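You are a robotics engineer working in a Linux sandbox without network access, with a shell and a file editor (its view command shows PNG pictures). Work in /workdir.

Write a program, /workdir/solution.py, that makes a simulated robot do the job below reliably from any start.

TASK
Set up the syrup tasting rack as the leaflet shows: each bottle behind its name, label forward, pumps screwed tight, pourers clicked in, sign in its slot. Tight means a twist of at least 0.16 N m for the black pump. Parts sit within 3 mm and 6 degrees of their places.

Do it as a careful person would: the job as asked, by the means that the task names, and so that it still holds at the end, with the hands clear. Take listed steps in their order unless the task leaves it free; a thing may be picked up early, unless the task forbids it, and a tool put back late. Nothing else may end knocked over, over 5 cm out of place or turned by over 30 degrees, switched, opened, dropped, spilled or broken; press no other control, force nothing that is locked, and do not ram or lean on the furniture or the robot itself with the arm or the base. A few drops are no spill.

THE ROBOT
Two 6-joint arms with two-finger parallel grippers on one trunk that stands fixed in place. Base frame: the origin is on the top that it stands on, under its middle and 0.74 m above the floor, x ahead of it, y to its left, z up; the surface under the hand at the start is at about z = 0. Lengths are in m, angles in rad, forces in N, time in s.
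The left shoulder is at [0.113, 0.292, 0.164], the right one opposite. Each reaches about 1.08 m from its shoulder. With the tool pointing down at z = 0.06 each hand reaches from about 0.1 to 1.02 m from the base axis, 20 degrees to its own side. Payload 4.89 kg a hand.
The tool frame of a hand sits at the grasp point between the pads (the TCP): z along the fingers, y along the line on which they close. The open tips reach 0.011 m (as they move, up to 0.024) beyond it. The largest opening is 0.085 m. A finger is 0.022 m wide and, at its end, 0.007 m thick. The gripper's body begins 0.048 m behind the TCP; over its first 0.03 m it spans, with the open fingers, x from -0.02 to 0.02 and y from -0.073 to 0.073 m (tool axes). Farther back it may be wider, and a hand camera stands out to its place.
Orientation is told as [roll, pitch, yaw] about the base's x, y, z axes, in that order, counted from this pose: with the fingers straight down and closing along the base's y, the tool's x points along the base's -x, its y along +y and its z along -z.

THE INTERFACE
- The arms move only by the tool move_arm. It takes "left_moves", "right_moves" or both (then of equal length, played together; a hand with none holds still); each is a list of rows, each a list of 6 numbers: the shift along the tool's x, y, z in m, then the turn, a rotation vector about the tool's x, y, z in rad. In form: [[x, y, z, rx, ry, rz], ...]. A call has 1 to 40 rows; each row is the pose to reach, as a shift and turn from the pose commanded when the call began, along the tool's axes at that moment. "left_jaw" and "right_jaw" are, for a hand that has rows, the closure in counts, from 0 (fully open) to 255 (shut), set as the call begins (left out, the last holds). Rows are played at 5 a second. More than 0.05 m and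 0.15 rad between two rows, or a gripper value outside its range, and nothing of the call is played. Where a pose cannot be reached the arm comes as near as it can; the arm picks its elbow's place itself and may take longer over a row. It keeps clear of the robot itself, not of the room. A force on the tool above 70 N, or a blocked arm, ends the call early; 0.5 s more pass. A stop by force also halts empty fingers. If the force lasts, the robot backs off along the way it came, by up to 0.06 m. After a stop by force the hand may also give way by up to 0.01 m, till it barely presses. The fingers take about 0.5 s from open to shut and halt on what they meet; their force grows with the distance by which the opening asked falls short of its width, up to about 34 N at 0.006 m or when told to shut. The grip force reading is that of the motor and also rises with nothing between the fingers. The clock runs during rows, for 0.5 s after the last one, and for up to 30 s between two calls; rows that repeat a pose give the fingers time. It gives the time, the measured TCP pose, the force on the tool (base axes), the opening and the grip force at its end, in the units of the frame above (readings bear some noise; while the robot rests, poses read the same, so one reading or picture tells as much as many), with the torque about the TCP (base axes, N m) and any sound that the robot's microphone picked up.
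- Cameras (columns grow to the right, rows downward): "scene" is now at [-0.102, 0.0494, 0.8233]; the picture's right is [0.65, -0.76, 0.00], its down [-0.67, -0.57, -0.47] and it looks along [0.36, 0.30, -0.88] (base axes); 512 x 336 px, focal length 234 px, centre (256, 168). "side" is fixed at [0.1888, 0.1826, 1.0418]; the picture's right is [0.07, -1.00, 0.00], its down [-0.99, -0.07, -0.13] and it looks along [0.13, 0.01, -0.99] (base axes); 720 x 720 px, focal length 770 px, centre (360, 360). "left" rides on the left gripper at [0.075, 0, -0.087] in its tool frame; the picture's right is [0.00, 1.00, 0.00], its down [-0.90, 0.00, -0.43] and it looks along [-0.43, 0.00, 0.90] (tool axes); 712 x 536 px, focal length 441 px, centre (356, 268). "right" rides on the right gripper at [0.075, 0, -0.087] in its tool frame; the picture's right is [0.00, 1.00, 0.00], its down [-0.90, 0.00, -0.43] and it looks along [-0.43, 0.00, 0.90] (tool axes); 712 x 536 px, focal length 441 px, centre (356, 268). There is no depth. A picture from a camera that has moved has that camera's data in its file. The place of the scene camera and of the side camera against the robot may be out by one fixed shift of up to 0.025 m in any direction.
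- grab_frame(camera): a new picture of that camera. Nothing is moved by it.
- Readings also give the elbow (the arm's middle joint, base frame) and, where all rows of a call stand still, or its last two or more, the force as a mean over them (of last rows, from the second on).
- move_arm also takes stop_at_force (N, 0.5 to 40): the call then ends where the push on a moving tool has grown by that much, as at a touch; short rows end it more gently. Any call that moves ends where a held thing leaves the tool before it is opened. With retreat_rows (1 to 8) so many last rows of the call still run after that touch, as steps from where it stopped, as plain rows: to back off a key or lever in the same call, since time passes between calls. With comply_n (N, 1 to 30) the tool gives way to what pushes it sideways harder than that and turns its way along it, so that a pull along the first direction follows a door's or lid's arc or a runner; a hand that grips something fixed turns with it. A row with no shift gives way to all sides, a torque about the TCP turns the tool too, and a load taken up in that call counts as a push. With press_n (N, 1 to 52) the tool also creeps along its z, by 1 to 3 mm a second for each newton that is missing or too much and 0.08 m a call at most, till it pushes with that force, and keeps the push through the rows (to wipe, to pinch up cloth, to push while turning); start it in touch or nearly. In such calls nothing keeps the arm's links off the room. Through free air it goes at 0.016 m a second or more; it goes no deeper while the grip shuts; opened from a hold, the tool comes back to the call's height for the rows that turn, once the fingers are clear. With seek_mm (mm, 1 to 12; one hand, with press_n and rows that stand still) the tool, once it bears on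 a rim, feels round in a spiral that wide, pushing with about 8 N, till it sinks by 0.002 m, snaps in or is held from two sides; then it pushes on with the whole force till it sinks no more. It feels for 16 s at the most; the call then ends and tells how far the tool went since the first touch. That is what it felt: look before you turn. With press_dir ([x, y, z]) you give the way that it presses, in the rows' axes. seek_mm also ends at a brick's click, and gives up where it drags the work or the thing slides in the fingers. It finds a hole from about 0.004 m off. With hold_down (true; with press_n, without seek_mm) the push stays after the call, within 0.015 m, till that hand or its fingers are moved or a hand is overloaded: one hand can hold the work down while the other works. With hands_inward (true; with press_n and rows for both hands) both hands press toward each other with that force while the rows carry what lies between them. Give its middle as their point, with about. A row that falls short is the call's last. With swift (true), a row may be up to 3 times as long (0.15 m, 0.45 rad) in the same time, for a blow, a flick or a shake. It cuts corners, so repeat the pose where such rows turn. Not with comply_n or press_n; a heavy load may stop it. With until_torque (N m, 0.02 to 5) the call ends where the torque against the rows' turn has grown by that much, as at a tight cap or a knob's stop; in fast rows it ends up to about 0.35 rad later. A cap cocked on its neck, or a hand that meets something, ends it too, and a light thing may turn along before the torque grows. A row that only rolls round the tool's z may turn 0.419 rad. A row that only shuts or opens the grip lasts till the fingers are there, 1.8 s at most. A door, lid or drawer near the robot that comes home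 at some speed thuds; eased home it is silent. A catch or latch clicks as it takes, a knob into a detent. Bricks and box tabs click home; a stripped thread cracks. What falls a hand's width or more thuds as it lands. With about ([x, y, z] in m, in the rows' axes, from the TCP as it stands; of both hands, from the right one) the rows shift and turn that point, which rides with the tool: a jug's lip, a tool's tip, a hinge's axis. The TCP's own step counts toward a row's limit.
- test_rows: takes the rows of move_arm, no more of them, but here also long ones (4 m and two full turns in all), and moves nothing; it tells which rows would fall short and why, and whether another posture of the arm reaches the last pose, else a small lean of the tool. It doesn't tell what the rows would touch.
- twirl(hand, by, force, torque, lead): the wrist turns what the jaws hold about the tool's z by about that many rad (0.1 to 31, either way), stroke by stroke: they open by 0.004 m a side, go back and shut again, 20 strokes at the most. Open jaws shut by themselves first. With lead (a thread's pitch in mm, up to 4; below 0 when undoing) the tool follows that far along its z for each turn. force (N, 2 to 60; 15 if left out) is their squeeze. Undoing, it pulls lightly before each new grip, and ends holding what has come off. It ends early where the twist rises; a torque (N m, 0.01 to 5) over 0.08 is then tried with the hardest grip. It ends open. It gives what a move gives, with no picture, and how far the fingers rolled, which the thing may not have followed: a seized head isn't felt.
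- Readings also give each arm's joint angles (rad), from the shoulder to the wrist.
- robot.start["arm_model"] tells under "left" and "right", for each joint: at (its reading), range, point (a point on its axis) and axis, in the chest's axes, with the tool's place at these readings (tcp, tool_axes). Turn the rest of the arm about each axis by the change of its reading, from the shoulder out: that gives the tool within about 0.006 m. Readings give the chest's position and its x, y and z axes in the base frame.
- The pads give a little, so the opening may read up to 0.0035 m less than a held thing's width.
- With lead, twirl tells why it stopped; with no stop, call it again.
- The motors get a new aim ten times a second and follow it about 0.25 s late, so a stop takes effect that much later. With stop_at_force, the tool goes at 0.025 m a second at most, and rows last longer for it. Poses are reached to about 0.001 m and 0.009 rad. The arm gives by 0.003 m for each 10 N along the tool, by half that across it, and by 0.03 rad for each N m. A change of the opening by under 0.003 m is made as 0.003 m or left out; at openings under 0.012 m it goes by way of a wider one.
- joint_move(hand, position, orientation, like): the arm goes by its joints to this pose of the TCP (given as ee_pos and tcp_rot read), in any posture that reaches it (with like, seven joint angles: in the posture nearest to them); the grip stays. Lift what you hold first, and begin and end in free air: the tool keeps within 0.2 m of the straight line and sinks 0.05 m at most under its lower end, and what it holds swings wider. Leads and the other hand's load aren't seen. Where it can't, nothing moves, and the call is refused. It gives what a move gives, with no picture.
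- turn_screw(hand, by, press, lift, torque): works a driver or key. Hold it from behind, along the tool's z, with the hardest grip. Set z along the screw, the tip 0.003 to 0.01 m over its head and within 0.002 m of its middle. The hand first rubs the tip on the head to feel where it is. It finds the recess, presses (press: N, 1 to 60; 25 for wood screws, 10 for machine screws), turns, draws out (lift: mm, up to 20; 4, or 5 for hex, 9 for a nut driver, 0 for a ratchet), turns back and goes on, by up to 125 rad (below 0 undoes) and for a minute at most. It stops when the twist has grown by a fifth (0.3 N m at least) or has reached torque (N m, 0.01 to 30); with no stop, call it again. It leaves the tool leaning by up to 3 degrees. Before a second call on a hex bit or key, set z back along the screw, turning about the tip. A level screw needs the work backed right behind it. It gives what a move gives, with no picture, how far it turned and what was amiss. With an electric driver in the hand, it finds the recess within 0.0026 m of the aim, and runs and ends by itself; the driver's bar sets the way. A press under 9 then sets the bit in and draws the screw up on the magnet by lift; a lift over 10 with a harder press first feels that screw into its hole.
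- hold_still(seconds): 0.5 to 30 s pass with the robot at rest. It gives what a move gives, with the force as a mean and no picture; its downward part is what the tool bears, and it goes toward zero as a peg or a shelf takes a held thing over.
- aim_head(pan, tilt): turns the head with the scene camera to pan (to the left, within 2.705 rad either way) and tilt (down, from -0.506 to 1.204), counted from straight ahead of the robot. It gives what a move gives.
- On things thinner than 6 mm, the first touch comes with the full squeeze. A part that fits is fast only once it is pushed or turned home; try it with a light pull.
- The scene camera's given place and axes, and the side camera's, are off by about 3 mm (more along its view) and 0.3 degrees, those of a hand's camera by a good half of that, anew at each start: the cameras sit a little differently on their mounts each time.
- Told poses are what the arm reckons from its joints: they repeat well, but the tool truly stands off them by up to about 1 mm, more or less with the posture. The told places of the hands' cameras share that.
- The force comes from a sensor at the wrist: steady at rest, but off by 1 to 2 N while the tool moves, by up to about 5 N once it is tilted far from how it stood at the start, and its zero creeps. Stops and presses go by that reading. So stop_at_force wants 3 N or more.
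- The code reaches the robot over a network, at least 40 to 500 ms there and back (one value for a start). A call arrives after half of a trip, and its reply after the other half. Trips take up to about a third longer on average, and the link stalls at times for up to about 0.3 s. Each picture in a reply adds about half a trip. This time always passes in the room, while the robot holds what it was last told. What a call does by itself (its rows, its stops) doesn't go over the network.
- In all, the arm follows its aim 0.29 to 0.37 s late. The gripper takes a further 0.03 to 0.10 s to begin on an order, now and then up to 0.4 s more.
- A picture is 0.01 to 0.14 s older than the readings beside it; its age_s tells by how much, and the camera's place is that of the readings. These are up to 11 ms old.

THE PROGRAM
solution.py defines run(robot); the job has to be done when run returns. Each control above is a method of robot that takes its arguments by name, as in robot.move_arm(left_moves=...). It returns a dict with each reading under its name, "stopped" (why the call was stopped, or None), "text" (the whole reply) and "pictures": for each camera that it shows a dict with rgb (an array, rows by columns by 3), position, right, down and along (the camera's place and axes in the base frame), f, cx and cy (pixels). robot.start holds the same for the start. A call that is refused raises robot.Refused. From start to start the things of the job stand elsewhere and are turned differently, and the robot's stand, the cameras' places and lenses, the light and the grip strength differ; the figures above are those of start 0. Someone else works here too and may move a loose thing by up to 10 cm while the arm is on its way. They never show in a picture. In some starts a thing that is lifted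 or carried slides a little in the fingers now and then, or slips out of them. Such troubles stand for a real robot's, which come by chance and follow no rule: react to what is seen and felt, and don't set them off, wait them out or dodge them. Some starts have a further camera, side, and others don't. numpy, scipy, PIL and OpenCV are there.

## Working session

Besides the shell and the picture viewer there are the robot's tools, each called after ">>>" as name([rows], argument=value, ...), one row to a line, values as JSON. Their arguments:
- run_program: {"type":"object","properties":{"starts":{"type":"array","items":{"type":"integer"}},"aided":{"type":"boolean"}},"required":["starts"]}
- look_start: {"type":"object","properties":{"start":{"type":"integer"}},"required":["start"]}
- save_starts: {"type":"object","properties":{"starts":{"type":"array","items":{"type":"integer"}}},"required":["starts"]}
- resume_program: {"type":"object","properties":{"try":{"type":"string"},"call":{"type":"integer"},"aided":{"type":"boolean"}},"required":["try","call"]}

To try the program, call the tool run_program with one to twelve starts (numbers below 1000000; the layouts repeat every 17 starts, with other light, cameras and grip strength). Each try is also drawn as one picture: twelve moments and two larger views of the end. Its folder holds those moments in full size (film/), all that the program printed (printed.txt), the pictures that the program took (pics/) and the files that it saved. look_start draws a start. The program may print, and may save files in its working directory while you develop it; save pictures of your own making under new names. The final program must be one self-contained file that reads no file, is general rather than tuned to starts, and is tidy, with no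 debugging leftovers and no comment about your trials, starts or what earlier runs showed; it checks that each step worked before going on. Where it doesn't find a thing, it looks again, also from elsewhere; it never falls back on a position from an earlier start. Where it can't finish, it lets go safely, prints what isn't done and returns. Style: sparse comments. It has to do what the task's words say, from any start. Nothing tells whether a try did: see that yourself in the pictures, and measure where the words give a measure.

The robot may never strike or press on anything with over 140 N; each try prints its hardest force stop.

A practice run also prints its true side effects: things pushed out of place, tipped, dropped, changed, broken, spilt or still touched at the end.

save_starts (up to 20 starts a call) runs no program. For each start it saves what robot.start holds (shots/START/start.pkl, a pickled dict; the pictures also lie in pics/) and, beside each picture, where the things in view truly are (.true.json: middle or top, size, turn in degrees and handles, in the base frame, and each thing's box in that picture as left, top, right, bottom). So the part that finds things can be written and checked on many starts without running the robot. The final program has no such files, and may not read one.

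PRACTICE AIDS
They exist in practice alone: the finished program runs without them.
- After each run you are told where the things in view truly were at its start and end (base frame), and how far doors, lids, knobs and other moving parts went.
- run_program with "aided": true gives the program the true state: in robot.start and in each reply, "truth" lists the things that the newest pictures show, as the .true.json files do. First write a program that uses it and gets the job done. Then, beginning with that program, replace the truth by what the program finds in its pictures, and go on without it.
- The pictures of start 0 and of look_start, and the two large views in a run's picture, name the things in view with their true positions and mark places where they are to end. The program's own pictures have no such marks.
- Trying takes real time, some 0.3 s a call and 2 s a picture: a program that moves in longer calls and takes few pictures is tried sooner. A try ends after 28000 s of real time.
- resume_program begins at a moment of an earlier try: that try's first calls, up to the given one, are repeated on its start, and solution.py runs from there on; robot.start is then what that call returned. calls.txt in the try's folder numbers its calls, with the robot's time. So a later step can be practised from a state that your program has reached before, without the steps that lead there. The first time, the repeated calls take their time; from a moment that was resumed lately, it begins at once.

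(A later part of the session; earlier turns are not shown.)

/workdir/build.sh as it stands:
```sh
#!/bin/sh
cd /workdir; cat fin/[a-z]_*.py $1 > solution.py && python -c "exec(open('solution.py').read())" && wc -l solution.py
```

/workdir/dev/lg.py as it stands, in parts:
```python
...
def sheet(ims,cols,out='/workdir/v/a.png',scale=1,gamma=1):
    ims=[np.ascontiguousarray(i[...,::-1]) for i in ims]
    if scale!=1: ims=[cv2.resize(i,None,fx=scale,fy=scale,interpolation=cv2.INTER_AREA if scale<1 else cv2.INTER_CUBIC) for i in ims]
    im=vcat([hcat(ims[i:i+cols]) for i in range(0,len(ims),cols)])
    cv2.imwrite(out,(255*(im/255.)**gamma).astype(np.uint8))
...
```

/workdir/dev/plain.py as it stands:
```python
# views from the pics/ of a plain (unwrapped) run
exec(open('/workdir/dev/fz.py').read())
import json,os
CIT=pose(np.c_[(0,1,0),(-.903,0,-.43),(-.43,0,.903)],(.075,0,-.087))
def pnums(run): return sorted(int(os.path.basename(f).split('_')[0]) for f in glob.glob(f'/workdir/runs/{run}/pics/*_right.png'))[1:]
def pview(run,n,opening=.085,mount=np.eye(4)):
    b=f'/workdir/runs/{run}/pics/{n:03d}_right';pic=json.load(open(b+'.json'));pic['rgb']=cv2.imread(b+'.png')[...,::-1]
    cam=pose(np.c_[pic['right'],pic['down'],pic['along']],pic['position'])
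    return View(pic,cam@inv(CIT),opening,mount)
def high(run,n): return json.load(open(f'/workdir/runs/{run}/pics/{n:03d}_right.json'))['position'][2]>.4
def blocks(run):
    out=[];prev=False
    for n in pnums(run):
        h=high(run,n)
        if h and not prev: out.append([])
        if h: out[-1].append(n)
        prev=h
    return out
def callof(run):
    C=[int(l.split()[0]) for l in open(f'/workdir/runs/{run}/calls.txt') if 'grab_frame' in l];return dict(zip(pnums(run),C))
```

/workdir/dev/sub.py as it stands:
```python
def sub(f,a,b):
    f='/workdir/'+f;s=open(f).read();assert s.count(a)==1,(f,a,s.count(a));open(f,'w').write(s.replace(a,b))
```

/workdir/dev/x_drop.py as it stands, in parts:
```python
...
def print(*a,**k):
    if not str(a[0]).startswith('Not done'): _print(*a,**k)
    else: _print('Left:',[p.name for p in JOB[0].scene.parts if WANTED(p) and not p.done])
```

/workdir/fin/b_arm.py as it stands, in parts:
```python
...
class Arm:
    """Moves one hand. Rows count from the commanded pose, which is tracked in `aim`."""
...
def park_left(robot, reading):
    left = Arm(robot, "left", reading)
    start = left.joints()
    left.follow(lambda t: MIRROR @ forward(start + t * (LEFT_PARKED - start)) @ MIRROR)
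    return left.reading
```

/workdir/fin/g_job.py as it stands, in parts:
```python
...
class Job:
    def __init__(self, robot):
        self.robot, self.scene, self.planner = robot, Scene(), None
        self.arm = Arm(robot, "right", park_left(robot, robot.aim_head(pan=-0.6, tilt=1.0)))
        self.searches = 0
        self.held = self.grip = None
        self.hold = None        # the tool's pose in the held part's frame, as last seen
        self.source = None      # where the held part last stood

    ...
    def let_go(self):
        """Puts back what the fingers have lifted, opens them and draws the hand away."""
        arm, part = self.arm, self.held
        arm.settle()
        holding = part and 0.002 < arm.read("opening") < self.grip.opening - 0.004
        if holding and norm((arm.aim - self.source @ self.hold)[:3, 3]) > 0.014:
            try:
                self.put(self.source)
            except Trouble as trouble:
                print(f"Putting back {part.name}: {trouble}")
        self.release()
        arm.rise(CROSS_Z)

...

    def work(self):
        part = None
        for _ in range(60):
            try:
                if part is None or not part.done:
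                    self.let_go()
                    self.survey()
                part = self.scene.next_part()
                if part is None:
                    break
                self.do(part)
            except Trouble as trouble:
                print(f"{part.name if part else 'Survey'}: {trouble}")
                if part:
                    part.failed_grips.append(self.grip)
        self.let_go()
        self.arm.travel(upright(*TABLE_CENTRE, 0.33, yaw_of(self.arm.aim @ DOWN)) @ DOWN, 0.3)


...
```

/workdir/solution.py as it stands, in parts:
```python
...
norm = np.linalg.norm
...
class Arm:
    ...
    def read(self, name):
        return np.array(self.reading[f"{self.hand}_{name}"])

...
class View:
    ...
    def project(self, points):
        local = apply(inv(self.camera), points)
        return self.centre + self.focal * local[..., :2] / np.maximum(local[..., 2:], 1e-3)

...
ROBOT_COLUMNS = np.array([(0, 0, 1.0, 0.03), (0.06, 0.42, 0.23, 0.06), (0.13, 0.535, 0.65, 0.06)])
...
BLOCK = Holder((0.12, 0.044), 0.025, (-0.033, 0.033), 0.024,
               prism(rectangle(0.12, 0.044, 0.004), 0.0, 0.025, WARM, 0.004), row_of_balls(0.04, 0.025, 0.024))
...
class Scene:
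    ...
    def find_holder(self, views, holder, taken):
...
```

>>> resume_program(try="043_start247", call=445, aided=true)

```text
start 247: the program ran to its end; ended at 773 s after 22 calls; force stops 0; side effects: syrup pourer0 is still touched; picture: runs/044_start247/film.png
truly, at the start (base frame, m): tasting rack middle [0.218, 0.285, 0.02], turned -148.0 degrees; rose sample bottle middle [0.432, 0.271, 0.056], turned -135.0 degrees; mint sample bottle middle [0.423, 0.101, 0.056], turned 165.0 degrees; mango sample bottle middle [0.358, 0.188, 0.056], turned -135.0 degrees; blueberry sample bottle middle [0.48, 0.336, 0.056], turned -124.0 degrees; caramel sample bottle middle [0.515, 0.162, 0.056], turned -126.0 degrees; tasting sign middle [0.19, 0.043, 0.061], turned -129.0 degrees; black pump middle [0.293, 0.008, 0.084], turned 54.0 degrees; black pump middle [0.254, -0.048, 0.084], turned 54.0 degrees; black pump middle [0.214, -0.103, 0.084], turned 54.0 degrees; steel pourer middle [0.297, 0.152, 0.045], turned -134.0 degrees; steel pourer middle [0.251, 0.105, 0.045], turned -134.0 degrees; leaflet middle [0.605, -0.001, 0.133], turned -125.0 degrees; pump stand middle [0.242, -0.039, 0.052], turned -36.0 degrees; pourer block middle [0.275, 0.127, 0.013], turned -134.0 degrees; sign rest middle [0.19, 0.043, 0.013], turned -129.0 degrees
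truly, at the end (base frame, m): tasting rack middle [0.218, 0.285, 0.02], turned -148.0 degrees; rose sample bottle middle [0.371, 0.381, 0.066], turned -149.0 degrees; mint sample bottle middle [0.31, 0.343, 0.066], turned -148.0 degrees; mango sample bottle middle [0.249, 0.304, 0.066], turned -149.0 degrees; blueberry sample bottle middle [0.187, 0.265, 0.073], turned -148.0 degrees; caramel sample bottle middle [0.127, 0.227, 0.066], turned -149.0 degrees; tasting sign middle [0.19, 0.043, 0.061], turned -129.0 degrees; black pump middle [0.119, 0.239, 0.086], turned -148.0 degrees; black pump middle [0.241, 0.316, 0.086], turned -147.0 degrees; black pump middle [0.363, 0.393, 0.086], turned -148.0 degrees; steel pourer middle [0.186, 0.267, 0.15], turned -148.0 degrees; steel pourer middle [0.309, 0.345, 0.142], turned -148.0 degrees; pourer block middle [0.274, 0.126, 0.013], turned -135.0 degrees; sign rest middle [0.19, 0.043, 0.013], turned -129.0 degrees; pump stand middle [0.242, -0.039, 0.052], turned -36.0 degrees
start [None] [188.  265.9 160.6] [-1.3 -1.8 12.7] 0.0148
a [('blueb', [0.188, 0.266, 0.066], 0), ('steel', [0.187, 0.268, 0.143], 0)]
['heard: snap', None]
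b [('blueb', [0.188, 0.266, 0.066], 0), ('steel', [0.187, 0.267, 0.143], 0)]
grip [None]
c [('blueb', [0.187, 0.266, 0.066], 0), ('steel', [0.186, 0.267, 0.143], 0)]
[None] [-1.2 -0.2 -4.2] 147.29999999999998
0 [('blueb', [0.187, 0.265, 0.067], 0), ('steel', [0.186, 0.267, 0.144], 0)]
[None] [-0.8 -0.1 -4.4] 149.10000000000002
1 [('blueb', [0.187, 0.265, 0.069], 0), ('steel', [0.186, 0.267, 0.146], 0)]
[None] [-1.  -0.1 -5.2] 150.9
2 [('blueb', [0.187, 0.265, 0.071], 0), ('steel', [0.186, 0.267, 0.148], 0)]
[None] [-1.  -0.4 -5.3] 153.0
3 [('blueb', [0.187, 0.265, 0.073], 0), ('steel', [0.186, 0.267, 0.15], 0)]
```

```bash
cd /workdir && ./build.sh && cmp solution.py old/solution_042.py; python - <<'E'
import ast,re,collections,tokenize
src=open('solution.py').read();T=ast.parse(src)
cnt=collections.Counter(re.findall(r'[A-Za-z_]\w*',src))
names=set()
for n in ast.walk(T):
    if isinstance(n,(ast.FunctionDef,ast.ClassDef)): names.add(n.name)
    if isinstance(n,ast.Name) and isinstance(n.ctx,ast.Store): names.add(n.id)
    if isinstance(n,ast.alias): names.add((n.asname or n.name))
    if isinstance(n,ast.Attribute) and isinstance(n.ctx,ast.Store): names.add(n.attr)
print('once:',[n for n in names if cnt[n]<2])
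for f in ast.walk(T):
    if isinstance(f,ast.FunctionDef):
        loads={n.id for n in ast.walk(f) if isinstance(n,ast.Name) and isinstance(n.ctx,ast.Load)}
        st={n.id for n in ast.walk(f) if isinstance(n,ast.Name) and isinstance(n.ctx,ast.Store)}|{a.arg for a in f.args.args}
        u=st-loads-{'_','self'}
        if u: print(f.name,u)
for t in tokenize.generate_tokens(open('solution.py').readline):
    if t.type==tokenize.COMMENT and '-----' not in t.string: print(t.start[0],t.string)
E
```

```text
1401 solution.py
once: ['run']
241 # A cue is a mix of the colour channels that is higher on a thing than beside it.
311 # A shape is a table of edge points: place, direction, the normals of the two faces that meet there, cue.
312 # An edge shows where just one of its faces looks at the camera.
559 # Each thing's frame has its front along -y. Balls (x, y, z, radius) stand for its bulk.
560 # Placed on the table they count as columns (x, y, top, radius).
584 # height at which its wood is looked for
616 # in the part's frame
631 # the ordinary grips, best first
632 # grips for a part that has fallen or stands far off
635 # height of its origin where it is supplied
636 # height of its origin where it bears in the rack
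637 # height of the opening that it enters
638 # the lift that frees it
639 # the push that tells that it bears
640 # how much higher than reckoned it may bear
641 # how it may have slid in the fingers, in the tool's axes
642 # the spread round each of these
643 # the tool's shift that opens the view on it above its seat
644 # size of its most telling piece
645 # height of that piece
646 # edges that show where it stands
647 # further edges that show where it lies
649 # further edges that show while it hangs in the fingers
650 # grips that only serve to move it along the table; with no opening, the fingertips push
719 # its place along the rack
722 # pictures of it where it now stands
723 # how far it is screwed on
880 # seen edge-on
1111 # the tool's pose in the held part's frame, as last seen
1112 # where the held part last stood
1241 # it is seen edge-on, so only the rim tells how far it has slid down
1343 # its top, which is what shows, has more play than its middle
```

```bash
cd /workdir && python - <<'E'
exec(open('dev/sub.py').read())
sub('fin/g_job.py','''        self.arm = Arm(robot, "right", park_left(robot, robot.aim_head(pan=-0.6, tilt=1.0)))
''','''        self.arm = Arm(robot, "right", robot.start)
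''')
sub('fin/g_job.py','''    def work(self):
        part = None
''','''    def work(self):
        park_left(self.robot, self.robot.aim_head(pan=-0.6, tilt=1.0))
        part = None
''')
sub('fin/g_job.py','''    except Trouble as trouble:
        print(f"Stopped: {trouble}")
''','''    except (Trouble, robot.Refused) as trouble:
        print(f"Stopped: {trouble}")
''')
sub('fin/b_arm.py','''MIRROR)
    return left.reading
''','''MIRROR)
''')
E
./build.sh; diff solution.py old/solution_042.py
```

```text
1401 solution.py
236a237
>     return left.reading
1107c1108
<         self.arm = Arm(robot, "right", robot.start)
---
>         self.arm = Arm(robot, "right", park_left(robot, robot.aim_head(pan=-0.6, tilt=1.0)))
1375d1375
<         park_left(self.robot, self.robot.aim_head(pan=-0.6, tilt=1.0))
1398c1398
<     except (Trouble, robot.Refused) as trouble:
---
>     except Trouble as trouble:
```

>>> run_program(starts=[1254,2255,3256,4257,5258,6259,7260,8261,9262,10263,11264,12265])

```text
start 1254: the program ran to its end; ended at 1281 s after 690 calls; force stops 0; side effects: none; picture: runs/045_start1254/film.png
truly, at the start (base frame, m): tasting rack middle [0.234, 0.283, 0.02], turned -130.0 degrees; rose sample bottle middle [0.408, 0.288, 0.056], turned -130.0 degrees; mint sample bottle middle [0.448, 0.124, 0.056], turned -138.0 degrees; mango sample bottle middle [0.372, 0.215, 0.056], turned -129.0 degrees; blueberry sample bottle middle [0.516, 0.377, 0.056], turned -121.0 degrees; caramel sample bottle middle [0.543, 0.229, 0.056], turned 6.0 degrees; tasting sign middle [0.16, 0.008, 0.061], turned -117.0 degrees; black pump middle [0.377, 0.058, 0.084], turned 55.0 degrees; black pump middle [0.338, 0.002, 0.084], turned 55.0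 degrees; black pump middle [0.299, -0.054, 0.084], turned 55.0 degrees; steel pourer middle [0.272, 0.149, 0.045], turned -151.0 degrees; steel pourer middle [0.215, 0.116, 0.045], turned -151.0 degrees; pump stand middle [0.327, 0.01, 0.052], turned -35.0 degrees; pourer block middle [0.244, 0.131, 0.013], turned -151.0 degrees; sign rest middle [0.16, 0.008, 0.013], turned -117.0 degrees; leaflet middle [0.72, 0.087, 0.133], turned -137.0 degrees
truly, at the end (base frame, m): tasting rack middle [0.234, 0.283, 0.02], turned -130.0 degrees; rose sample bottle middle [0.349, 0.421, 0.066], turned -131.0 degrees; mint sample bottle middle [0.302, 0.366, 0.066], turned -130.0 degrees; mango sample bottle middle [0.257, 0.311, 0.066], turned -130.0 degrees; blueberry sample bottle middle [0.21, 0.256, 0.066], turned -130.0 degrees; caramel sample bottle middle [0.165, 0.2, 0.066], turned -131.0 degrees; tasting sign middle [0.117, 0.143, 0.065], turned -130.0 degrees; black pump middle [0.154, 0.209, 0.086], turned -130.0 degrees; black pump middle [0.246, 0.319, 0.086], turned -129.0 degrees; black pump middle [0.338, 0.43, 0.086], turned -130.0 degrees; steel pourer middle [0.209, 0.257, 0.142], turned -129.0 degrees; steel pourer middle [0.301, 0.367, 0.142], turned -129.0 degrees; pourer block middle [0.224, 0.121, 0.013], turned -149.0 degrees; pump stand middle [0.327, 0.01, 0.052], turned -35.0 degrees; sign rest middle [0.16, 0.008, 0.013], turned -117.0 degrees
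mango: stopped in row 4 (right hand): the held thing left the tool; the commanded pose is now the measured one
The rack is set up.

start 2255: the program ran to its end; ended at 1023 s after 516 calls; force stops 0; side effects: none; picture: runs/045_start2255/film.png
truly, at the start (base frame, m): tasting rack middle [0.2, 0.231, 0.02], turned -139.0 degrees; rose sample bottle middle [0.426, 0.267, 0.056], turned -120.0 degrees; mint sample bottle middle [0.467, 0.165, 0.056], turned 177.0 degrees; mango sample bottle middle [0.367, 0.205, 0.056], turned -143.0 degrees; blueberry sample bottle middle [0.449, 0.442, 0.056], turned -112.0 degrees; caramel sample bottle middle [0.507, 0.237, 0.056], turned -125.0 degrees; tasting sign middle [0.161, 0.001, 0.061], turned -135.0 degrees; black pump middle [0.326, 0.007, 0.084], turned 42.0 degrees; black pump middle [0.275, -0.038, 0.084], turned 42.0 degrees; black pump middle [0.225, -0.083, 0.084], turned 42.0 degrees; steel pourer middle [0.289, 0.155, 0.045], turned -137.0 degrees; steel pourer middle [0.24, 0.11, 0.045], turned -137.0 degrees; leaflet middle [0.572, 0.016, 0.133], turned -139.0 degrees; pump stand middle [0.266, -0.027, 0.052], turned -48.0 degrees; pourer block middle [0.266, 0.132, 0.013], turned -137.0 degrees; sign rest middle [0.161, 0.001, 0.013], turned -135.0 degrees
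truly, at the end (base frame, m): tasting rack middle [0.2, 0.231, 0.02], turned -140.0 degrees; rose sample bottle middle [0.338, 0.348, 0.066], turned -140.0 degrees; mint sample bottle middle [0.281, 0.301, 0.066], turned -140.0 degrees; mango sample bottle middle [0.228, 0.254, 0.066], turned -140.0 degrees; blueberry sample bottle middle [0.172, 0.208, 0.066], turned -139.0 degrees; caramel sample bottle middle [0.119, 0.161, 0.066], turned -140.0 degrees; tasting sign middle [0.061, 0.113, 0.065], turned -140.0 degrees; black pump middle [0.109, 0.172, 0.086], turned -140.0 degrees; black pump middle [0.219, 0.265, 0.086], turned -139.0 degrees; black pump middle [0.328, 0.359, 0.086], turned -139.0 degrees; steel pourer middle [0.171, 0.209, 0.142], turned -137.0 degrees; steel pourer middle [0.28, 0.302, 0.142], turned -137.0 degrees; pourer block middle [0.266, 0.132, 0.013], turned -137.0 degrees; pump stand middle [0.266, -0.027, 0.052], turned -48.0 degrees; leaflet middle [0.572, 0.016, 0.133], turned -139.0 degrees; sign rest middle [0.16, 0.002, 0.013], turned -135.0 degrees
The rack is set up.

start 3256: the program ran to its end; ended at 1022 s after 468 calls; force stops 0; side effects: none; picture: runs/045_start3256/film.png
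truly, at the start (base frame, m): tasting rack middle [0.218, 0.285, 0.02], turned -148.0 degrees; rose sample bottle middle [0.432, 0.271, 0.056], turned -135.0 degrees; mint sample bottle middle [0.423, 0.101, 0.056], turned 165.0 degrees; mango sample bottle middle [0.358, 0.188, 0.056], turned -135.0 degrees; blueberry sample bottle middle [0.48, 0.336, 0.056], turned -124.0 degrees; caramel sample bottle middle [0.515, 0.162, 0.056], turned -126.0 degrees; tasting sign middle [0.19, 0.043, 0.061], turned -129.0 degrees; black pump middle [0.293, 0.008, 0.084], turned 54.0 degrees; black pump middle [0.254, -0.048, 0.084], turned 54.0 degrees; black pump middle [0.214, -0.103, 0.084], turned 54.0 degrees; steel pourer middle [0.297, 0.152, 0.045], turned -134.0 degrees; steel pourer middle [0.251, 0.105, 0.045], turned -134.0 degrees; leaflet middle [0.605, -0.001, 0.133], turned -125.0 degrees; pump stand middle [0.242, -0.039, 0.052], turned -36.0 degrees; pourer block middle [0.275, 0.127, 0.013], turned -134.0 degrees; sign rest middle [0.19, 0.043, 0.013], turned -129.0 degrees
truly, at the end (base frame, m): tasting rack middle [0.218, 0.285, 0.02], turned -148.0 degrees; rose sample bottle middle [0.37, 0.381, 0.066], turned -149.0 degrees; mint sample bottle middle [0.309, 0.344, 0.066], turned -148.0 degrees; mango sample bottle middle [0.249, 0.304, 0.066], turned -149.0 degrees; blueberry sample bottle middle [0.188, 0.266, 0.066], turned -148.0 degrees; caramel sample bottle middle [0.127, 0.227, 0.066], turned -149.0 degrees; tasting sign middle [0.064, 0.188, 0.065], turned -148.0 degrees; black pump middle [0.12, 0.24, 0.086], turned -149.0 degrees; black pump middle [0.241, 0.316, 0.086], turned -148.0 degrees; black pump middle [0.363, 0.393, 0.086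], turned -149.0 degrees; steel pourer middle [0.187, 0.267, 0.142], turned -148.0 degrees; steel pourer middle [0.309, 0.345, 0.142], turned -147.0 degrees; pourer block middle [0.275, 0.127, 0.013], turned -135.0 degrees; sign rest middle [0.19, 0.043, 0.013], turned -129.0 degrees; pump stand middle [0.242, -0.039, 0.052], turned -36.0 degrees; leaflet middle [0.605, -0.001, 0.133], turned -125.0 degrees
The rack is set up.

start 4257: the program ran to its end; ended at 874 s after 471 calls; force stops 0; side effects: none; picture: runs/045_start4257/film.png
truly, at the start (base frame, m): tasting rack middle [0.197, 0.287, 0.02], turned -130.0 degrees; rose sample bottle middle [0.389, 0.277, 0.056], turned -137.0 degrees; mint sample bottle middle [0.452, 0.197, 0.056], turned -139.0 degrees; mango sample bottle middle [0.304, 0.242, 0.056], turned -126.0 degrees; blueberry sample bottle middle [0.444, 0.36, 0.056], turned -140.0 degrees; caramel sample bottle middle [0.513, 0.288, 0.056], turned -129.0 degrees; tasting sign middle [0.182, 0.002, 0.061], turned -149.0 degrees; black pump middle [0.371, 0.134, 0.084], turned 83.0 degrees; black pump middle [0.362, 0.066, 0.084], turned 83.0 degrees; black pump middle [0.354, -0.001, 0.084], turned 83.0 degrees; steel pourer middle [0.245, 0.188, 0.045], turned -139.0 degrees; steel pourer middle [0.196, 0.144, 0.045], turned -139.0 degrees; pump stand middle [0.348, 0.068, 0.052], turned -7.0 degrees; leaflet middle [0.621, 0.054, 0.133], turned -135.0 degrees; pourer block middle [0.222, 0.165, 0.013], turned -139.0 degrees; sign rest middle [0.182, 0.002, 0.013], turned -149.0 degrees
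truly, at the end (base frame, m): tasting rack middle [0.197, 0.287, 0.02], turned -130.0 degrees; rose sample bottle middle [0.312, 0.424, 0.066], turned -131.0 degrees; mint sample bottle middle [0.266, 0.37, 0.066], turned -130.0 degrees; mango sample bottle middle [0.22, 0.314, 0.066], turned -131.0 degrees; blueberry sample bottle middle [0.173, 0.26, 0.066], turned -130.0 degrees; caramel sample bottle middle [0.127, 0.203, 0.066], turned -131.0 degrees; tasting sign middle [0.079, 0.148, 0.065], turned -130.0 degrees; black pump middle [0.116, 0.213, 0.086], turned -131.0 degrees; black pump middle [0.209, 0.323, 0.086], turned -130.0 degrees; black pump middle [0.302, 0.433, 0.086], turned -132.0 degrees; steel pourer middle [0.172, 0.261, 0.142], turned -129.0 degrees; steel pourer middle [0.265, 0.371, 0.142], turned -129.0 degrees; pump stand middle [0.348, 0.068, 0.052], turned -7.0 degrees; pourer block middle [0.222, 0.165, 0.013], turned -139.0 degrees; sign rest middle [0.183, 0.001, 0.013], turned -149.0 degrees; leaflet middle [0.621, 0.054, 0.133], turned -135.0 degrees
The rack is set up.

start 5258: the program ran to its end; ended at 826 s after 468 calls; force stops 0; side effects: none; picture: runs/045_start5258/film.png
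truly, at the start (base frame, m): tasting rack middle [0.194, 0.216, 0.02], turned -131.0 degrees; rose sample bottle middle [0.371, 0.194, 0.056], turned 142.0 degrees; mint sample bottle middle [0.412, 0.082, 0.056], turned -141.0 degrees; mango sample bottle middle [0.28, 0.152, 0.056], turned -145.0 degrees; blueberry sample bottle middle [0.436, 0.313, 0.056], turned -141.0 degrees; caramel sample bottle middle [0.468, 0.155, 0.056], turned -157.0 degrees; tasting sign middle [0.117, -0.061, 0.061], turned -126.0 degrees; black pump middle [0.34, 0.026, 0.084], turned 45.0 degrees; black pump middle [0.292, -0.022, 0.084], turned 45.0 degrees; black pump middle [0.244, -0.07, 0.084], turned 45.0 degrees; steel pourer middle [0.229, 0.078, 0.045], turned -135.0 degrees; steel pourer middle [0.182, 0.032, 0.045], turned -135.0 degrees; leaflet middle [0.561, -0.017, 0.133], turned -136.0 degrees; pump stand middle [0.282, -0.012, 0.052], turned -45.0 degrees; pourer block middle [0.207, 0.054, 0.013], turned -135.0 degrees; sign rest middle [0.117, -0.061, 0.013], turned -126.0 degrees
truly, at the end (base frame, m): tasting rack middle [0.194, 0.216, 0.02], turned -131.0 degrees; rose sample bottle middle [0.312, 0.353, 0.066], turned -131.0 degrees; mint sample bottle middle [0.264, 0.299, 0.066], turned -131.0 degrees; mango sample bottle middle [0.218, 0.243, 0.066], turned -131.0 degrees; blueberry sample bottle middle [0.17, 0.19, 0.066], turned -131.0 degrees; caramel sample bottle middle [0.124, 0.134, 0.066], turned -131.0 degrees; tasting sign middle [0.074, 0.078, 0.065], turned -131.0 degrees; black pump middle [0.113, 0.143, 0.086], turned -131.0 degrees; black pump middle [0.207, 0.252, 0.086], turned -130.0 degrees; black pump middle [0.301, 0.362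, 0.086], turned -131.0 degrees; steel pourer middle [0.169, 0.191, 0.142], turned -131.0 degrees; steel pourer middle [0.263, 0.3, 0.142], turned -131.0 degrees; pump stand middle [0.282, -0.012, 0.052], turned -45.0 degrees; pourer block middle [0.207, 0.054, 0.013], turned -135.0 degrees; leaflet middle [0.561, -0.017, 0.133], turned -136.0 degrees
The rack is set up.

start 6259: the program ran to its end; ended at 915 s after 477 calls; force stops 0; side effects: none; picture: runs/045_start6259/film.png
truly, at the start (base frame, m): tasting rack middle [0.2, 0.259, 0.02], turned -132.0 degrees; rose sample bottle middle [0.42, 0.262, 0.056], turned -152.0 degrees; mint sample bottle middle [0.475, 0.137, 0.056], turned 107.0 degrees; mango sample bottle middle [0.347, 0.225, 0.056], turned -130.0 degrees; blueberry sample bottle middle [0.471, 0.347, 0.056], turned -141.0 degrees; caramel sample bottle middle [0.561, 0.268, 0.056], turned -138.0 degrees; tasting sign middle [0.171, 0.009, 0.061], turned -148.0 degrees; black pump middle [0.413, 0.061, 0.084], turned 42.0 degrees; black pump middle [0.362, 0.016, 0.084], turned 42.0 degrees; black pump middle [0.311, -0.029, 0.084], turned 42.0 degrees; steel pourer middle [0.28, 0.14, 0.045], turned -131.0 degrees; steel pourer middle [0.237, 0.091, 0.045], turned -131.0 degrees; pump stand middle [0.353, 0.027, 0.052], turned -48.0 degrees; leaflet middle [0.614, 0.005, 0.133], turned -143.0 degrees; pourer block middle [0.26, 0.115, 0.013], turned -131.0 degrees; sign rest middle [0.171, 0.009, 0.013], turned -148.0 degrees
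truly, at the end (base frame, m): tasting rack middle [0.2, 0.259, 0.02], turned -132.0 degrees; rose sample bottle middle [0.32, 0.393, 0.066], turned -132.0 degrees; mint sample bottle middle [0.272, 0.34, 0.066], turned -131.0 degrees; mango sample bottle middle [0.224, 0.286, 0.066], turned -133.0 degrees; blueberry sample bottle middle [0.176, 0.233, 0.066], turned -132.0 degrees; caramel sample bottle middle [0.128, 0.178, 0.066], turned -132.0 degrees; tasting sign middle [0.079, 0.123, 0.065], turned -132.0 degrees; black pump middle [0.118, 0.188, 0.086], turned -132.0 degrees; black pump middle [0.214, 0.295, 0.086], turned -132.0 degrees; black pump middle [0.31, 0.403, 0.086], turned -133.0 degrees; steel pourer middle [0.175, 0.234, 0.142], turned -131.0 degrees; steel pourer middle [0.271, 0.341, 0.142], turned -130.0 degrees; pourer block middle [0.26, 0.114, 0.013], turned -131.0 degrees; pump stand middle [0.353, 0.027, 0.052], turned -48.0 degrees; sign rest middle [0.171, 0.008, 0.013], turned -148.0 degrees; leaflet middle [0.614, 0.005, 0.133], turned -143.0 degrees
The rack is set up.

start 7260: the program ran to its end; ended at 902 s after 537 calls; force stops 0; side effects: none; picture: runs/045_start7260/film.png
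truly, at the start (base frame, m): tasting rack middle [0.211, 0.255, 0.02], turned -135.0 degrees; rose sample bottle middle [0.409, 0.263, 0.056], turned -91.0 degrees; mint sample bottle middle [0.442, 0.114, 0.056], turned -51.0 degrees; mango sample bottle middle [0.338, 0.209, 0.056], turned -126.0 degrees; blueberry sample bottle middle [0.456, 0.36, 0.056], turned -112.0 degrees; caramel sample bottle middle [0.497, 0.229, 0.056], turned -161.0 degrees; tasting sign middle [0.141, -0.005, 0.061], turned -144.0 degrees; black pump middle [0.309, -0.007, 0.084], turned 43.0 degrees; black pump middle [0.258, -0.053, 0.084], turned 43.0 degrees; black pump middle [0.208, -0.099, 0.084], turned 43.0 degrees; steel pourer middle [0.282, 0.137, 0.045], turned -143.0 degrees; steel pourer middle [0.23, 0.098, 0.045], turned -143.0 degrees; pump stand middle [0.249, -0.042, 0.052], turned -47.0 degrees; pourer block middle [0.257, 0.116, 0.013], turned -143.0 degrees; leaflet middle [0.652, 0.078, 0.133], turned -143.0 degrees; sign rest middle [0.141, -0.005, 0.013], turned -144.0 degrees
truly, at the end (base frame, m): tasting rack middle [0.211, 0.255, 0.02], turned -135.0 degrees; rose sample bottle middle [0.338, 0.382, 0.066], turned -135.0 degrees; mint sample bottle middle [0.287, 0.332, 0.066], turned -135.0 degrees; mango sample bottle middle [0.236, 0.281, 0.066], turned -136.0 degrees; blueberry sample bottle middle [0.185, 0.23, 0.066], turned -135.0 degrees; caramel sample bottle middle [0.135, 0.178, 0.066], turned -135.0 degrees; tasting sign middle [0.082, 0.126, 0.065], turned -135.0 degrees; black pump middle [0.125, 0.188, 0.086], turned -134.0 degrees; black pump middle [0.226, 0.291, 0.086], turned -134.0 degrees; black pump middle [0.328, 0.393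, 0.086], turned -135.0 degrees; steel pourer middle [0.184, 0.231, 0.142], turned -135.0 degrees; steel pourer middle [0.286, 0.333, 0.142], turned -134.0 degrees; pourer block middle [0.255, 0.115, 0.013], turned -143.0 degrees; pump stand middle [0.249, -0.042, 0.052], turned -47.0 degrees; leaflet middle [0.652, 0.078, 0.133], turned -143.0 degrees; sign rest middle [0.142, -0.006, 0.013], turned -144.0 degrees
mint: stopped in row 4 (right hand): the held thing left the tool; the commanded pose is now the measured one
blueberry: stopped in row 4 (right hand): the held thing left the tool; the commanded pose is now the measured one
The rack is set up.

start 8261: the program ran to its end; ended at 930 s after 512 calls; force stops 0; side effects: none; picture: runs/045_start8261/film.png
truly, at the start (base frame, m): tasting rack middle [0.19, 0.221, 0.02], turned -124.0 degrees; rose sample bottle middle [0.438, 0.268, 0.056], turned -149.0 degrees; mint sample bottle middle [0.49, 0.142, 0.056], turned -152.0 degrees; mango sample bottle middle [0.379, 0.223, 0.056], turned -46.0 degrees; blueberry sample bottle middle [0.492, 0.384, 0.056], turned -109.0 degrees; caramel sample bottle middle [0.557, 0.208, 0.056], turned -132.0 degrees; tasting sign middle [0.162, -0.016, 0.061], turned -148.0 degrees; black pump middle [0.399, 0.017, 0.084], turned 44.0 degrees; black pump middle [0.35, -0.03, 0.084], turned 44.0 degrees; black pump middle [0.301, -0.078, 0.084], turned 44.0 degrees; steel pourer middle [0.295, 0.141, 0.045], turned -133.0 degrees; steel pourer middle [0.25, 0.093, 0.045], turned -133.0 degrees; leaflet middle [0.62, -0.031, 0.133], turned -135.0 degrees; pump stand middle [0.34, -0.02, 0.052], turned -46.0 degrees
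truly, at the end (base frame, m): tasting rack middle [0.19, 0.221, 0.02], turned -124.0 degrees; rose sample bottle middle [0.289, 0.37, 0.066], turned -125.0 degrees; mint sample bottle middle [0.249, 0.311, 0.066], turned -124.0 degrees; mango sample bottle middle [0.21, 0.25, 0.066], turned -125.0 degrees; blueberry sample bottle middle [0.17, 0.191, 0.066], turned -123.0 degrees; caramel sample bottle middle [0.13, 0.13, 0.066], turned -125.0 degrees; tasting sign middle [0.09, 0.067, 0.065], turned -124.0 degrees; black pump middle [0.119, 0.138, 0.086], turned -125.0 degrees; black pump middle [0.198, 0.258, 0.086], turned -125.0 degrees; black pump middle [0.278, 0.378, 0.086], turned -123.0 degrees; steel pourer middle [0.168, 0.192, 0.142], turned -124.0 degrees; steel pourer middle [0.248, 0.312, 0.142], turned -123.0 degrees; pourer block middle [0.274, 0.116, 0.013], turned -133.0 degrees; pump stand middle [0.34, -0.02, 0.052], turned -46.0 degrees; sign rest middle [0.162, -0.016, 0.013], turned -148.0 degrees; leaflet middle [0.62, -0.031, 0.133], turned -135.0 degrees
The rack is set up.

start 9262: the program ran to its end; ended at 782 s after 466 calls; force stops 0; side effects: none; picture: runs/045_start9262/film.png
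truly, at the start (base frame, m): tasting rack middle [0.215, 0.267, 0.02], turned -144.0 degrees; rose sample bottle middle [0.411, 0.262, 0.056], turned -120.0 degrees; mint sample bottle middle [0.409, 0.128, 0.056], turned -157.0 degrees; mango sample bottle middle [0.36, 0.21, 0.056], turned -137.0 degrees; blueberry sample bottle middle [0.53, 0.319, 0.056], turned -137.0 degrees; caramel sample bottle middle [0.536, 0.171, 0.056], turned -108.0 degrees; tasting sign middle [0.18, 0.061, 0.061], turned -132.0 degrees; black pump middle [0.369, 0.023, 0.084], turned 59.0 degrees; black pump middle [0.334, -0.035, 0.084], turned 59.0 degrees; black pump middle [0.298, -0.093, 0.084], turned 59.0 degrees; steel pourer middle [0.302, 0.166, 0.045], turned -143.0 degrees; steel pourer middle [0.25, 0.127, 0.045], turned -143.0 degrees; pump stand middle [0.321, -0.027, 0.052], turned -31.0 degrees; pourer block middle [0.277, 0.145, 0.013], turned -143.0 degrees; sign rest middle [0.18, 0.061, 0.013], turned -132.0 degrees; leaflet middle [0.684, 0.097, 0.133], turned -134.0 degrees
truly, at the end (base frame, m): tasting rack middle [0.215, 0.267, 0.02], turned -144.0 degrees; rose sample bottle middle [0.362, 0.372, 0.066], turned -145.0 degrees; mint sample bottle middle [0.303, 0.331, 0.066], turned -144.0 degrees; mango sample bottle middle [0.245, 0.288, 0.066], turned -145.0 degrees; blueberry sample bottle middle [0.187, 0.247, 0.066], turned -144.0 degrees; caramel sample bottle middle [0.128, 0.204, 0.066], turned -145.0 degrees; tasting sign middle [0.067, 0.161, 0.065], turned -144.0 degrees; black pump middle [0.12, 0.215, 0.086], turned -145.0 degrees; black pump middle [0.236, 0.299, 0.086], turned -144.0 degrees; black pump middle [0.354, 0.383, 0.086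], turned -145.0 degrees; steel pourer middle [0.186, 0.248, 0.142], turned -144.0 degrees; steel pourer middle [0.302, 0.332, 0.142], turned -144.0 degrees; pourer block middle [0.277, 0.145, 0.013], turned -143.0 degrees; pump stand middle [0.321, -0.027, 0.052], turned -31.0 degrees; sign rest middle [0.18, 0.061, 0.013], turned -131.0 degrees; leaflet middle [0.684, 0.097, 0.133], turned -134.0 degrees
The rack is set up.

start 10263: the program ran to its end; ended at 946 s after 521 calls; force stops 0; side effects: none; picture: runs/045_start10263/film.png
truly, at the start (base frame, m): tasting rack middle [0.208, 0.196, 0.02], turned -134.0 degrees; rose sample bottle middle [0.435, 0.274, 0.056], turned 13.0 degrees; mint sample bottle middle [0.489, 0.159, 0.056], turned -123.0 degrees; mango sample bottle middle [0.377, 0.18, 0.056], turned -118.0 degrees; blueberry sample bottle middle [0.409, 0.375, 0.056], turned 118.0 degrees; caramel sample bottle middle [0.53, 0.381, 0.056], turned 88.0 degrees; tasting sign middle [0.191, -0.014, 0.061], turned -142.0 degrees; black pump middle [0.408, 0.065, 0.084], turned 45.0 degrees; black pump middle [0.359, 0.017, 0.084], turned 45.0 degrees; black pump middle [0.311, -0.031, 0.084], turned 45.0 degrees; steel pourer middle [0.321, 0.116, 0.045], turned -143.0 degrees; steel pourer middle [0.268, 0.076, 0.045], turned -143.0 degrees; pump stand middle [0.349, 0.027, 0.052], turned -45.0 degrees; leaflet middle [0.588, -0.017, 0.133], turned -124.0 degrees; pourer block middle [0.295, 0.095, 0.013], turned -143.0 degrees; sign rest middle [0.191, -0.014, 0.013], turned -142.0 degrees
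truly, at the end (base frame, m): tasting rack middle [0.208, 0.196, 0.02], turned -134.0 degrees; rose sample bottle middle [0.332, 0.325, 0.066], turned -134.0 degrees; mint sample bottle middle [0.283, 0.273, 0.066], turned -133.0 degrees; mango sample bottle middle [0.233, 0.222, 0.066], turned -135.0 degrees; blueberry sample bottle middle [0.182, 0.17, 0.066], turned -134.0 degrees; caramel sample bottle middle [0.133, 0.118, 0.066], turned -135.0 degrees; tasting sign middle [0.081, 0.064, 0.065], turned -134.0 degrees; black pump middle [0.123, 0.128, 0.086], turned -134.0 degrees; black pump middle [0.223, 0.231, 0.086], turned -134.0 degrees; black pump middle [0.322, 0.335, 0.086], turned -134.0 degrees; steel pourer middle [0.181, 0.171, 0.142], turned -132.0 degrees; steel pourer middle [0.282, 0.274, 0.142], turned -133.0 degrees; pourer block middle [0.294, 0.094, 0.013], turned -143.0 degrees; pump stand middle [0.349, 0.027, 0.052], turned -45.0 degrees; sign rest middle [0.191, -0.014, 0.013], turned -142.0 degrees; leaflet middle [0.588, -0.017, 0.133], turned -124.0 degrees
The rack is set up.

start 11264: the program ran to its end; ended at 788 s after 464 calls; force stops 0; side effects: none; picture: runs/045_start11264/film.png
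truly, at the start (base frame, m): tasting rack middle [0.22, 0.274, 0.02], turned -145.0 degrees; rose sample bottle middle [0.397, 0.267, 0.056], turned -129.0 degrees; mint sample bottle middle [0.457, 0.168, 0.056], turned 69.0 degrees; mango sample bottle middle [0.347, 0.215, 0.056], turned -130.0 degrees; blueberry sample bottle middle [0.473, 0.329, 0.056], turned -145.0 degrees; caramel sample bottle middle [0.557, 0.198, 0.056], turned -141.0 degrees; tasting sign middle [0.147, -0.014, 0.061], turned -138.0 degrees; black pump middle [0.39, 0.096, 0.084], turned 68.0 degrees; black pump middle [0.364, 0.033, 0.084], turned 68.0 degrees; black pump middle [0.339, -0.03, 0.084], turned 68.0 degrees; steel pourer middle [0.3, 0.143, 0.045], turned -135.0 degrees; steel pourer middle [0.253, 0.096, 0.045], turned -135.0 degrees; leaflet middle [0.588, -0.062, 0.133], turned -133.0 degrees; pump stand middle [0.351, 0.038, 0.052], turned -22.0 degrees; pourer block middle [0.277, 0.118, 0.013], turned -135.0 degrees; sign rest middle [0.147, -0.014, 0.013], turned -138.0 degrees
truly, at the end (base frame, m): tasting rack middle [0.22, 0.274, 0.02], turned -145.0 degrees; rose sample bottle middle [0.368, 0.376, 0.066], turned -146.0 degrees; mint sample bottle middle [0.309, 0.336, 0.066], turned -145.0 degrees; mango sample bottle middle [0.25, 0.294, 0.066], turned -146.0 degrees; blueberry sample bottle middle [0.19, 0.254, 0.066], turned -145.0 degrees; caramel sample bottle middle [0.132, 0.212, 0.066], turned -146.0 degrees; tasting sign middle [0.07, 0.17, 0.065], turned -145.0 degrees; black pump middle [0.124, 0.224, 0.086], turned -146.0 degrees; black pump middle [0.242, 0.306, 0.086], turned -145.0 degrees; black pump middle [0.36, 0.388, 0.086],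 turned -147.0 degrees; steel pourer middle [0.19, 0.255, 0.142], turned -144.0 degrees; steel pourer middle [0.308, 0.337, 0.142], turned -146.0 degrees; pourer block middle [0.278, 0.119, 0.013], turned -135.0 degrees; pump stand middle [0.351, 0.038, 0.052], turned -22.0 degrees; sign rest middle [0.147, -0.014, 0.013], turned -137.0 degrees; leaflet middle [0.588, -0.062, 0.133], turned -133.0 degrees
The rack is set up.

start 12265: the program ran to its end; ended at 935 s after 511 calls; force stops 0; side effects: none; picture: runs/045_start12265/film.png
truly, at the start (base frame, m): tasting rack middle [0.18, 0.242, 0.02], turned -133.0 degrees; rose sample bottle middle [0.397, 0.294, 0.056], turned -136.0 degrees; mint sample bottle middle [0.451, 0.168, 0.056], turned -134.0 degrees; mango sample bottle middle [0.364, 0.224, 0.056], turned -127.0 degrees; blueberry sample bottle middle [0.463, 0.418, 0.056], turned -152.0 degrees; caramel sample bottle middle [0.483, 0.271, 0.056], turned 92.0 degrees; tasting sign middle [0.135, 0.022, 0.061], turned -111.0 degrees; black pump middle [0.4, 0.094, 0.084], turned 45.0 degrees; black pump middle [0.351, 0.046, 0.084], turned 45.0 degrees; black pump middle [0.303, -0.002, 0.084], turned 45.0 degrees; steel pourer middle [0.253, 0.19, 0.045], turned -126.0 degrees; steel pourer middle [0.214, 0.137, 0.045], turned -126.0 degrees; leaflet middle [0.621, 0.1, 0.133], turned -133.0 degrees; pump stand middle [0.341, 0.056, 0.052], turned -45.0 degrees
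truly, at the end (base frame, m): tasting rack middle [0.18, 0.242, 0.02], turned -133.0 degrees; rose sample bottle middle [0.304, 0.372, 0.066], turned -134.0 degrees; mint sample bottle middle [0.254, 0.32, 0.066], turned -133.0 degrees; mango sample bottle middle [0.205, 0.268, 0.066], turned -135.0 degrees; blueberry sample bottle middle [0.155, 0.215, 0.066], turned -133.0 degrees; caramel sample bottle middle [0.106, 0.163, 0.066], turned -135.0 degrees; tasting sign middle [0.056, 0.108, 0.065], turned -133.0 degrees; black pump middle [0.096, 0.173, 0.086], turned -134.0 degrees; black pump middle [0.195, 0.278, 0.086], turned -134.0 degrees; black pump middle [0.294, 0.382, 0.086], turned -134.0 degrees; steel pourer middle [0.154, 0.216, 0.142], turned -132.0 degrees; steel pourer middle [0.253, 0.321, 0.142], turned -133.0 degrees; pump stand middle [0.341, 0.056, 0.052], turned -45.0 degrees; pourer block middle [0.235, 0.162, 0.013], turned -126.0 degrees; leaflet middle [0.621, 0.1, 0.133], turned -133.0 degrees; sign rest middle [0.135, 0.022, 0.013], turned -111.0 degrees
The rack is set up.
```

```bash
cd /workdir && cp solution.py old/solution_045.py; python - <<'E'
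import numpy as np
# rack x y yaw | 5 bottles | sign | pumps 5,3,1 | pourers 4,2   (mm, deg), copied from the reply
D='''1254 234 283 -130 349 421 -131 302 366 -130 257 311 -130 210 256 -130 165 200 -131 117 143 -130 154 209 -130 246 319 -129 338 430 -130 209 257 -129 301 367 -129
2255 200 231 -140 338 348 -140 281 301 -140 228 254 -140 172 208 -139 119 161 -140 61 113 -140 109 172 -140 219 265 -139 328 359 -139 171 209 -137 280 302 -137
3256 218 285 -148 370 381 -149 309 344 -148 249 304 -149 188 266 -148 127 227 -149 64 188 -148 120 240 -149 241 316 -148 363 393 -149 187 267 -148 309 345 -147
4257 197 287 -130 312 424 -131 266 370 -130 220 314 -131 173 260 -130 127 203 -131 79 148 -130 116 213 -131 209 323 -130 302 433 -132 172 261 -129 265 371 -129
5258 194 216 -131 312 353 -131 264 299 -131 218 243 -131 170 190 -131 124 134 -131 74 78 -131 113 143 -131 207 252 -130 301 362 -131 169 191 -131 263 300 -131
6259 200 259 -132 320 393 -132 272 340 -131 224 286 -133 176 233 -132 128 178 -132 79 123 -132 118 188 -132 214 295 -132 310 403 -133 175 234 -131 271 341 -130
7260 211 255 -135 338 382 -135 287 332 -135 236 281 -136 185 230 -135 135 178 -135 82 126 -135 125 188 -134 226 291 -134 328 393 -135 184 231 -135 286 333 -134
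8261 190 221 -124 289 370 -125 249 311 -124 210 250 -125 170 191 -123 130 130 -125 90 67 -124 119 138 -125 198 258 -125 278 378 -123 168 192 -124 248 312 -123
9262 215 267 -144 362 372 -145 303 331 -144 245 288 -145 187 247 -144 128 204 -145 67 161 -144 120 215 -145 236 299 -144 354 383 -145 186 248 -144 302 332 -144
10263 208 196 -134 332 325 -134 283 273 -133 233 222 -135 182 170 -134 133 118 -135 81 64 -134 123 128 -134 223 231 -134 322 335 -134 181 171 -132 282 274 -133
11264 220 274 -145 368 376 -146 309 336 -145 250 294 -146 190 254 -145 132 212 -146 70 170 -145 124 224 -146 242 306 -145 360 388 -147 190 255 -144 308 337 -146
12265 180 242 -133 304 372 -134 254 320 -133 205 268 -135 155 215 -133 106 163 -135 56 108 -133 96 173 -134 195 278 -134 294 382 -134 154 216 -132 253 321 -133'''
W=np.array([(-180,0),(-108,0),(-36,0),(36,0),(108,0),(183,0),(108,-14),(-36,-14),(-180,-14),(36,-1.5),(-108,-1.5)])
for l in D.splitlines():
    v=list(map(float,l.split()));r,P=np.array(v[1:4]),np.array(v[4:]).reshape(-1,3)
    def err(a):
        c,s=np.cos(np.radians(a)),np.sin(np.radians(a));return np.linalg.norm(r[:2]+W@np.array([[c,s],[-s,c]])-P[:,:2],axis=1)
    a=min(r[2]+np.linspace(-.5,.5,21),key=lambda a:(err(a)**2).sum())
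    print(int(v[0]),'worst mm %.1f (rounded rack yaw: %.1f)'%(err(a).max(),err(r[2]).max()),'worst deg',abs(P[:,2]-r[2]).max())
E
python - <<'E'
exec(open('/workdir/dev/plain.py').read())
run='045_start1254';C=callof(run);B=blocks(run);ims=[]
for b in B:
    V_=[pview(run,n) for n in b];sc=Scene();p=sc.find_holder(V_,BLOCK,ROBOT_COLUMNS)
    print('survey at call',C[b[0]],len(b),None if p is None else (p[:2,3]*1000).round())
    v=min(V_,key=lambda v:norm(v.project(np.array([.29,.17,.02]))-(356,200)));u=v.project(np.array([.29,.17,.02])).astype(int)
    im=np.pad((np.clip(v.image[...,:3]*.8,0,1)**.7*255).astype(np.uint8),((160,160),(160,160),(0,0)));ims.append(im[u[1]:u[1]+320,u[0]:u[0]+320])
sheet(ims,4)
E
```

```text
1254 worst mm 1.2 (rounded rack yaw: 1.4) worst deg 1.0
2255 worst mm 1.2 (rounded rack yaw: 1.8) worst deg 3.0
3256 worst mm 1.2 (rounded rack yaw: 1.9) worst deg 1.0
4257 worst mm 1.5 (rounded rack yaw: 1.4) worst deg 2.0
5258 worst mm 1.4 (rounded rack yaw: 1.7) worst deg 1.0
6259 worst mm 1.0 (rounded rack yaw: 1.5) worst deg 2.0
7260 worst mm 0.8 (rounded rack yaw: 0.9) worst deg 1.0
8261 worst mm 1.7 (rounded rack yaw: 3.3) worst deg 1.0
9262 worst mm 1.6 (rounded rack yaw: 2.0) worst deg 1.0
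10263 worst mm 1.1 (rounded rack yaw: 1.1) worst deg 2.0
11264 worst mm 0.9 (rounded rack yaw: 1.4) worst deg 2.0
12265 worst mm 1.9 (rounded rack yaw: 2.1) worst deg 2.0
survey at call 8 6 [243. 130.]
survey at call 65 13 [222. 120.]
survey at call 175 12 [222. 119.]
survey at call 255 12 [222. 119.]
survey at call 313 6 [222. 119.]
```

View /workdir/v/a.png

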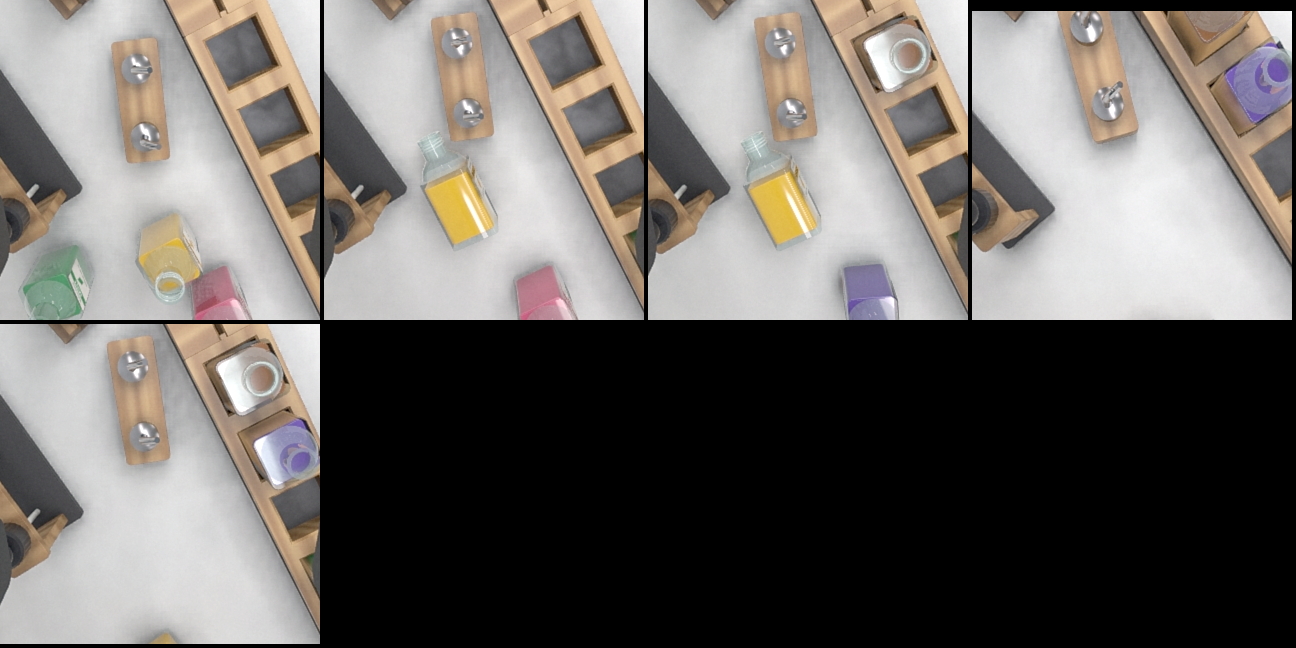

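```bash
cd /workdir && cmp solution.py runs/045_start12265/solution.py && echo identical; grep -nE "open\(|pickle|truth|dev only" solution.py; awk 'length>120' solution.py | wc -l; tail -12 solution.py
```

```text
identical
0
        self.let_go()
        self.arm.travel(upright(*TABLE_CENTRE, 0.33, yaw_of(self.arm.aim @ DOWN)) @ DOWN, 0.3)


def run(robot):
    job = Job(robot)
    try:
        job.work()
    except (Trouble, robot.Refused) as trouble:
        print(f"Stopped: {trouble}")
    undone = [part.name for part in job.scene.parts if not part.done]
    print("Not done: " + ", ".join(undone) if undone else "The rack is set up.")
```

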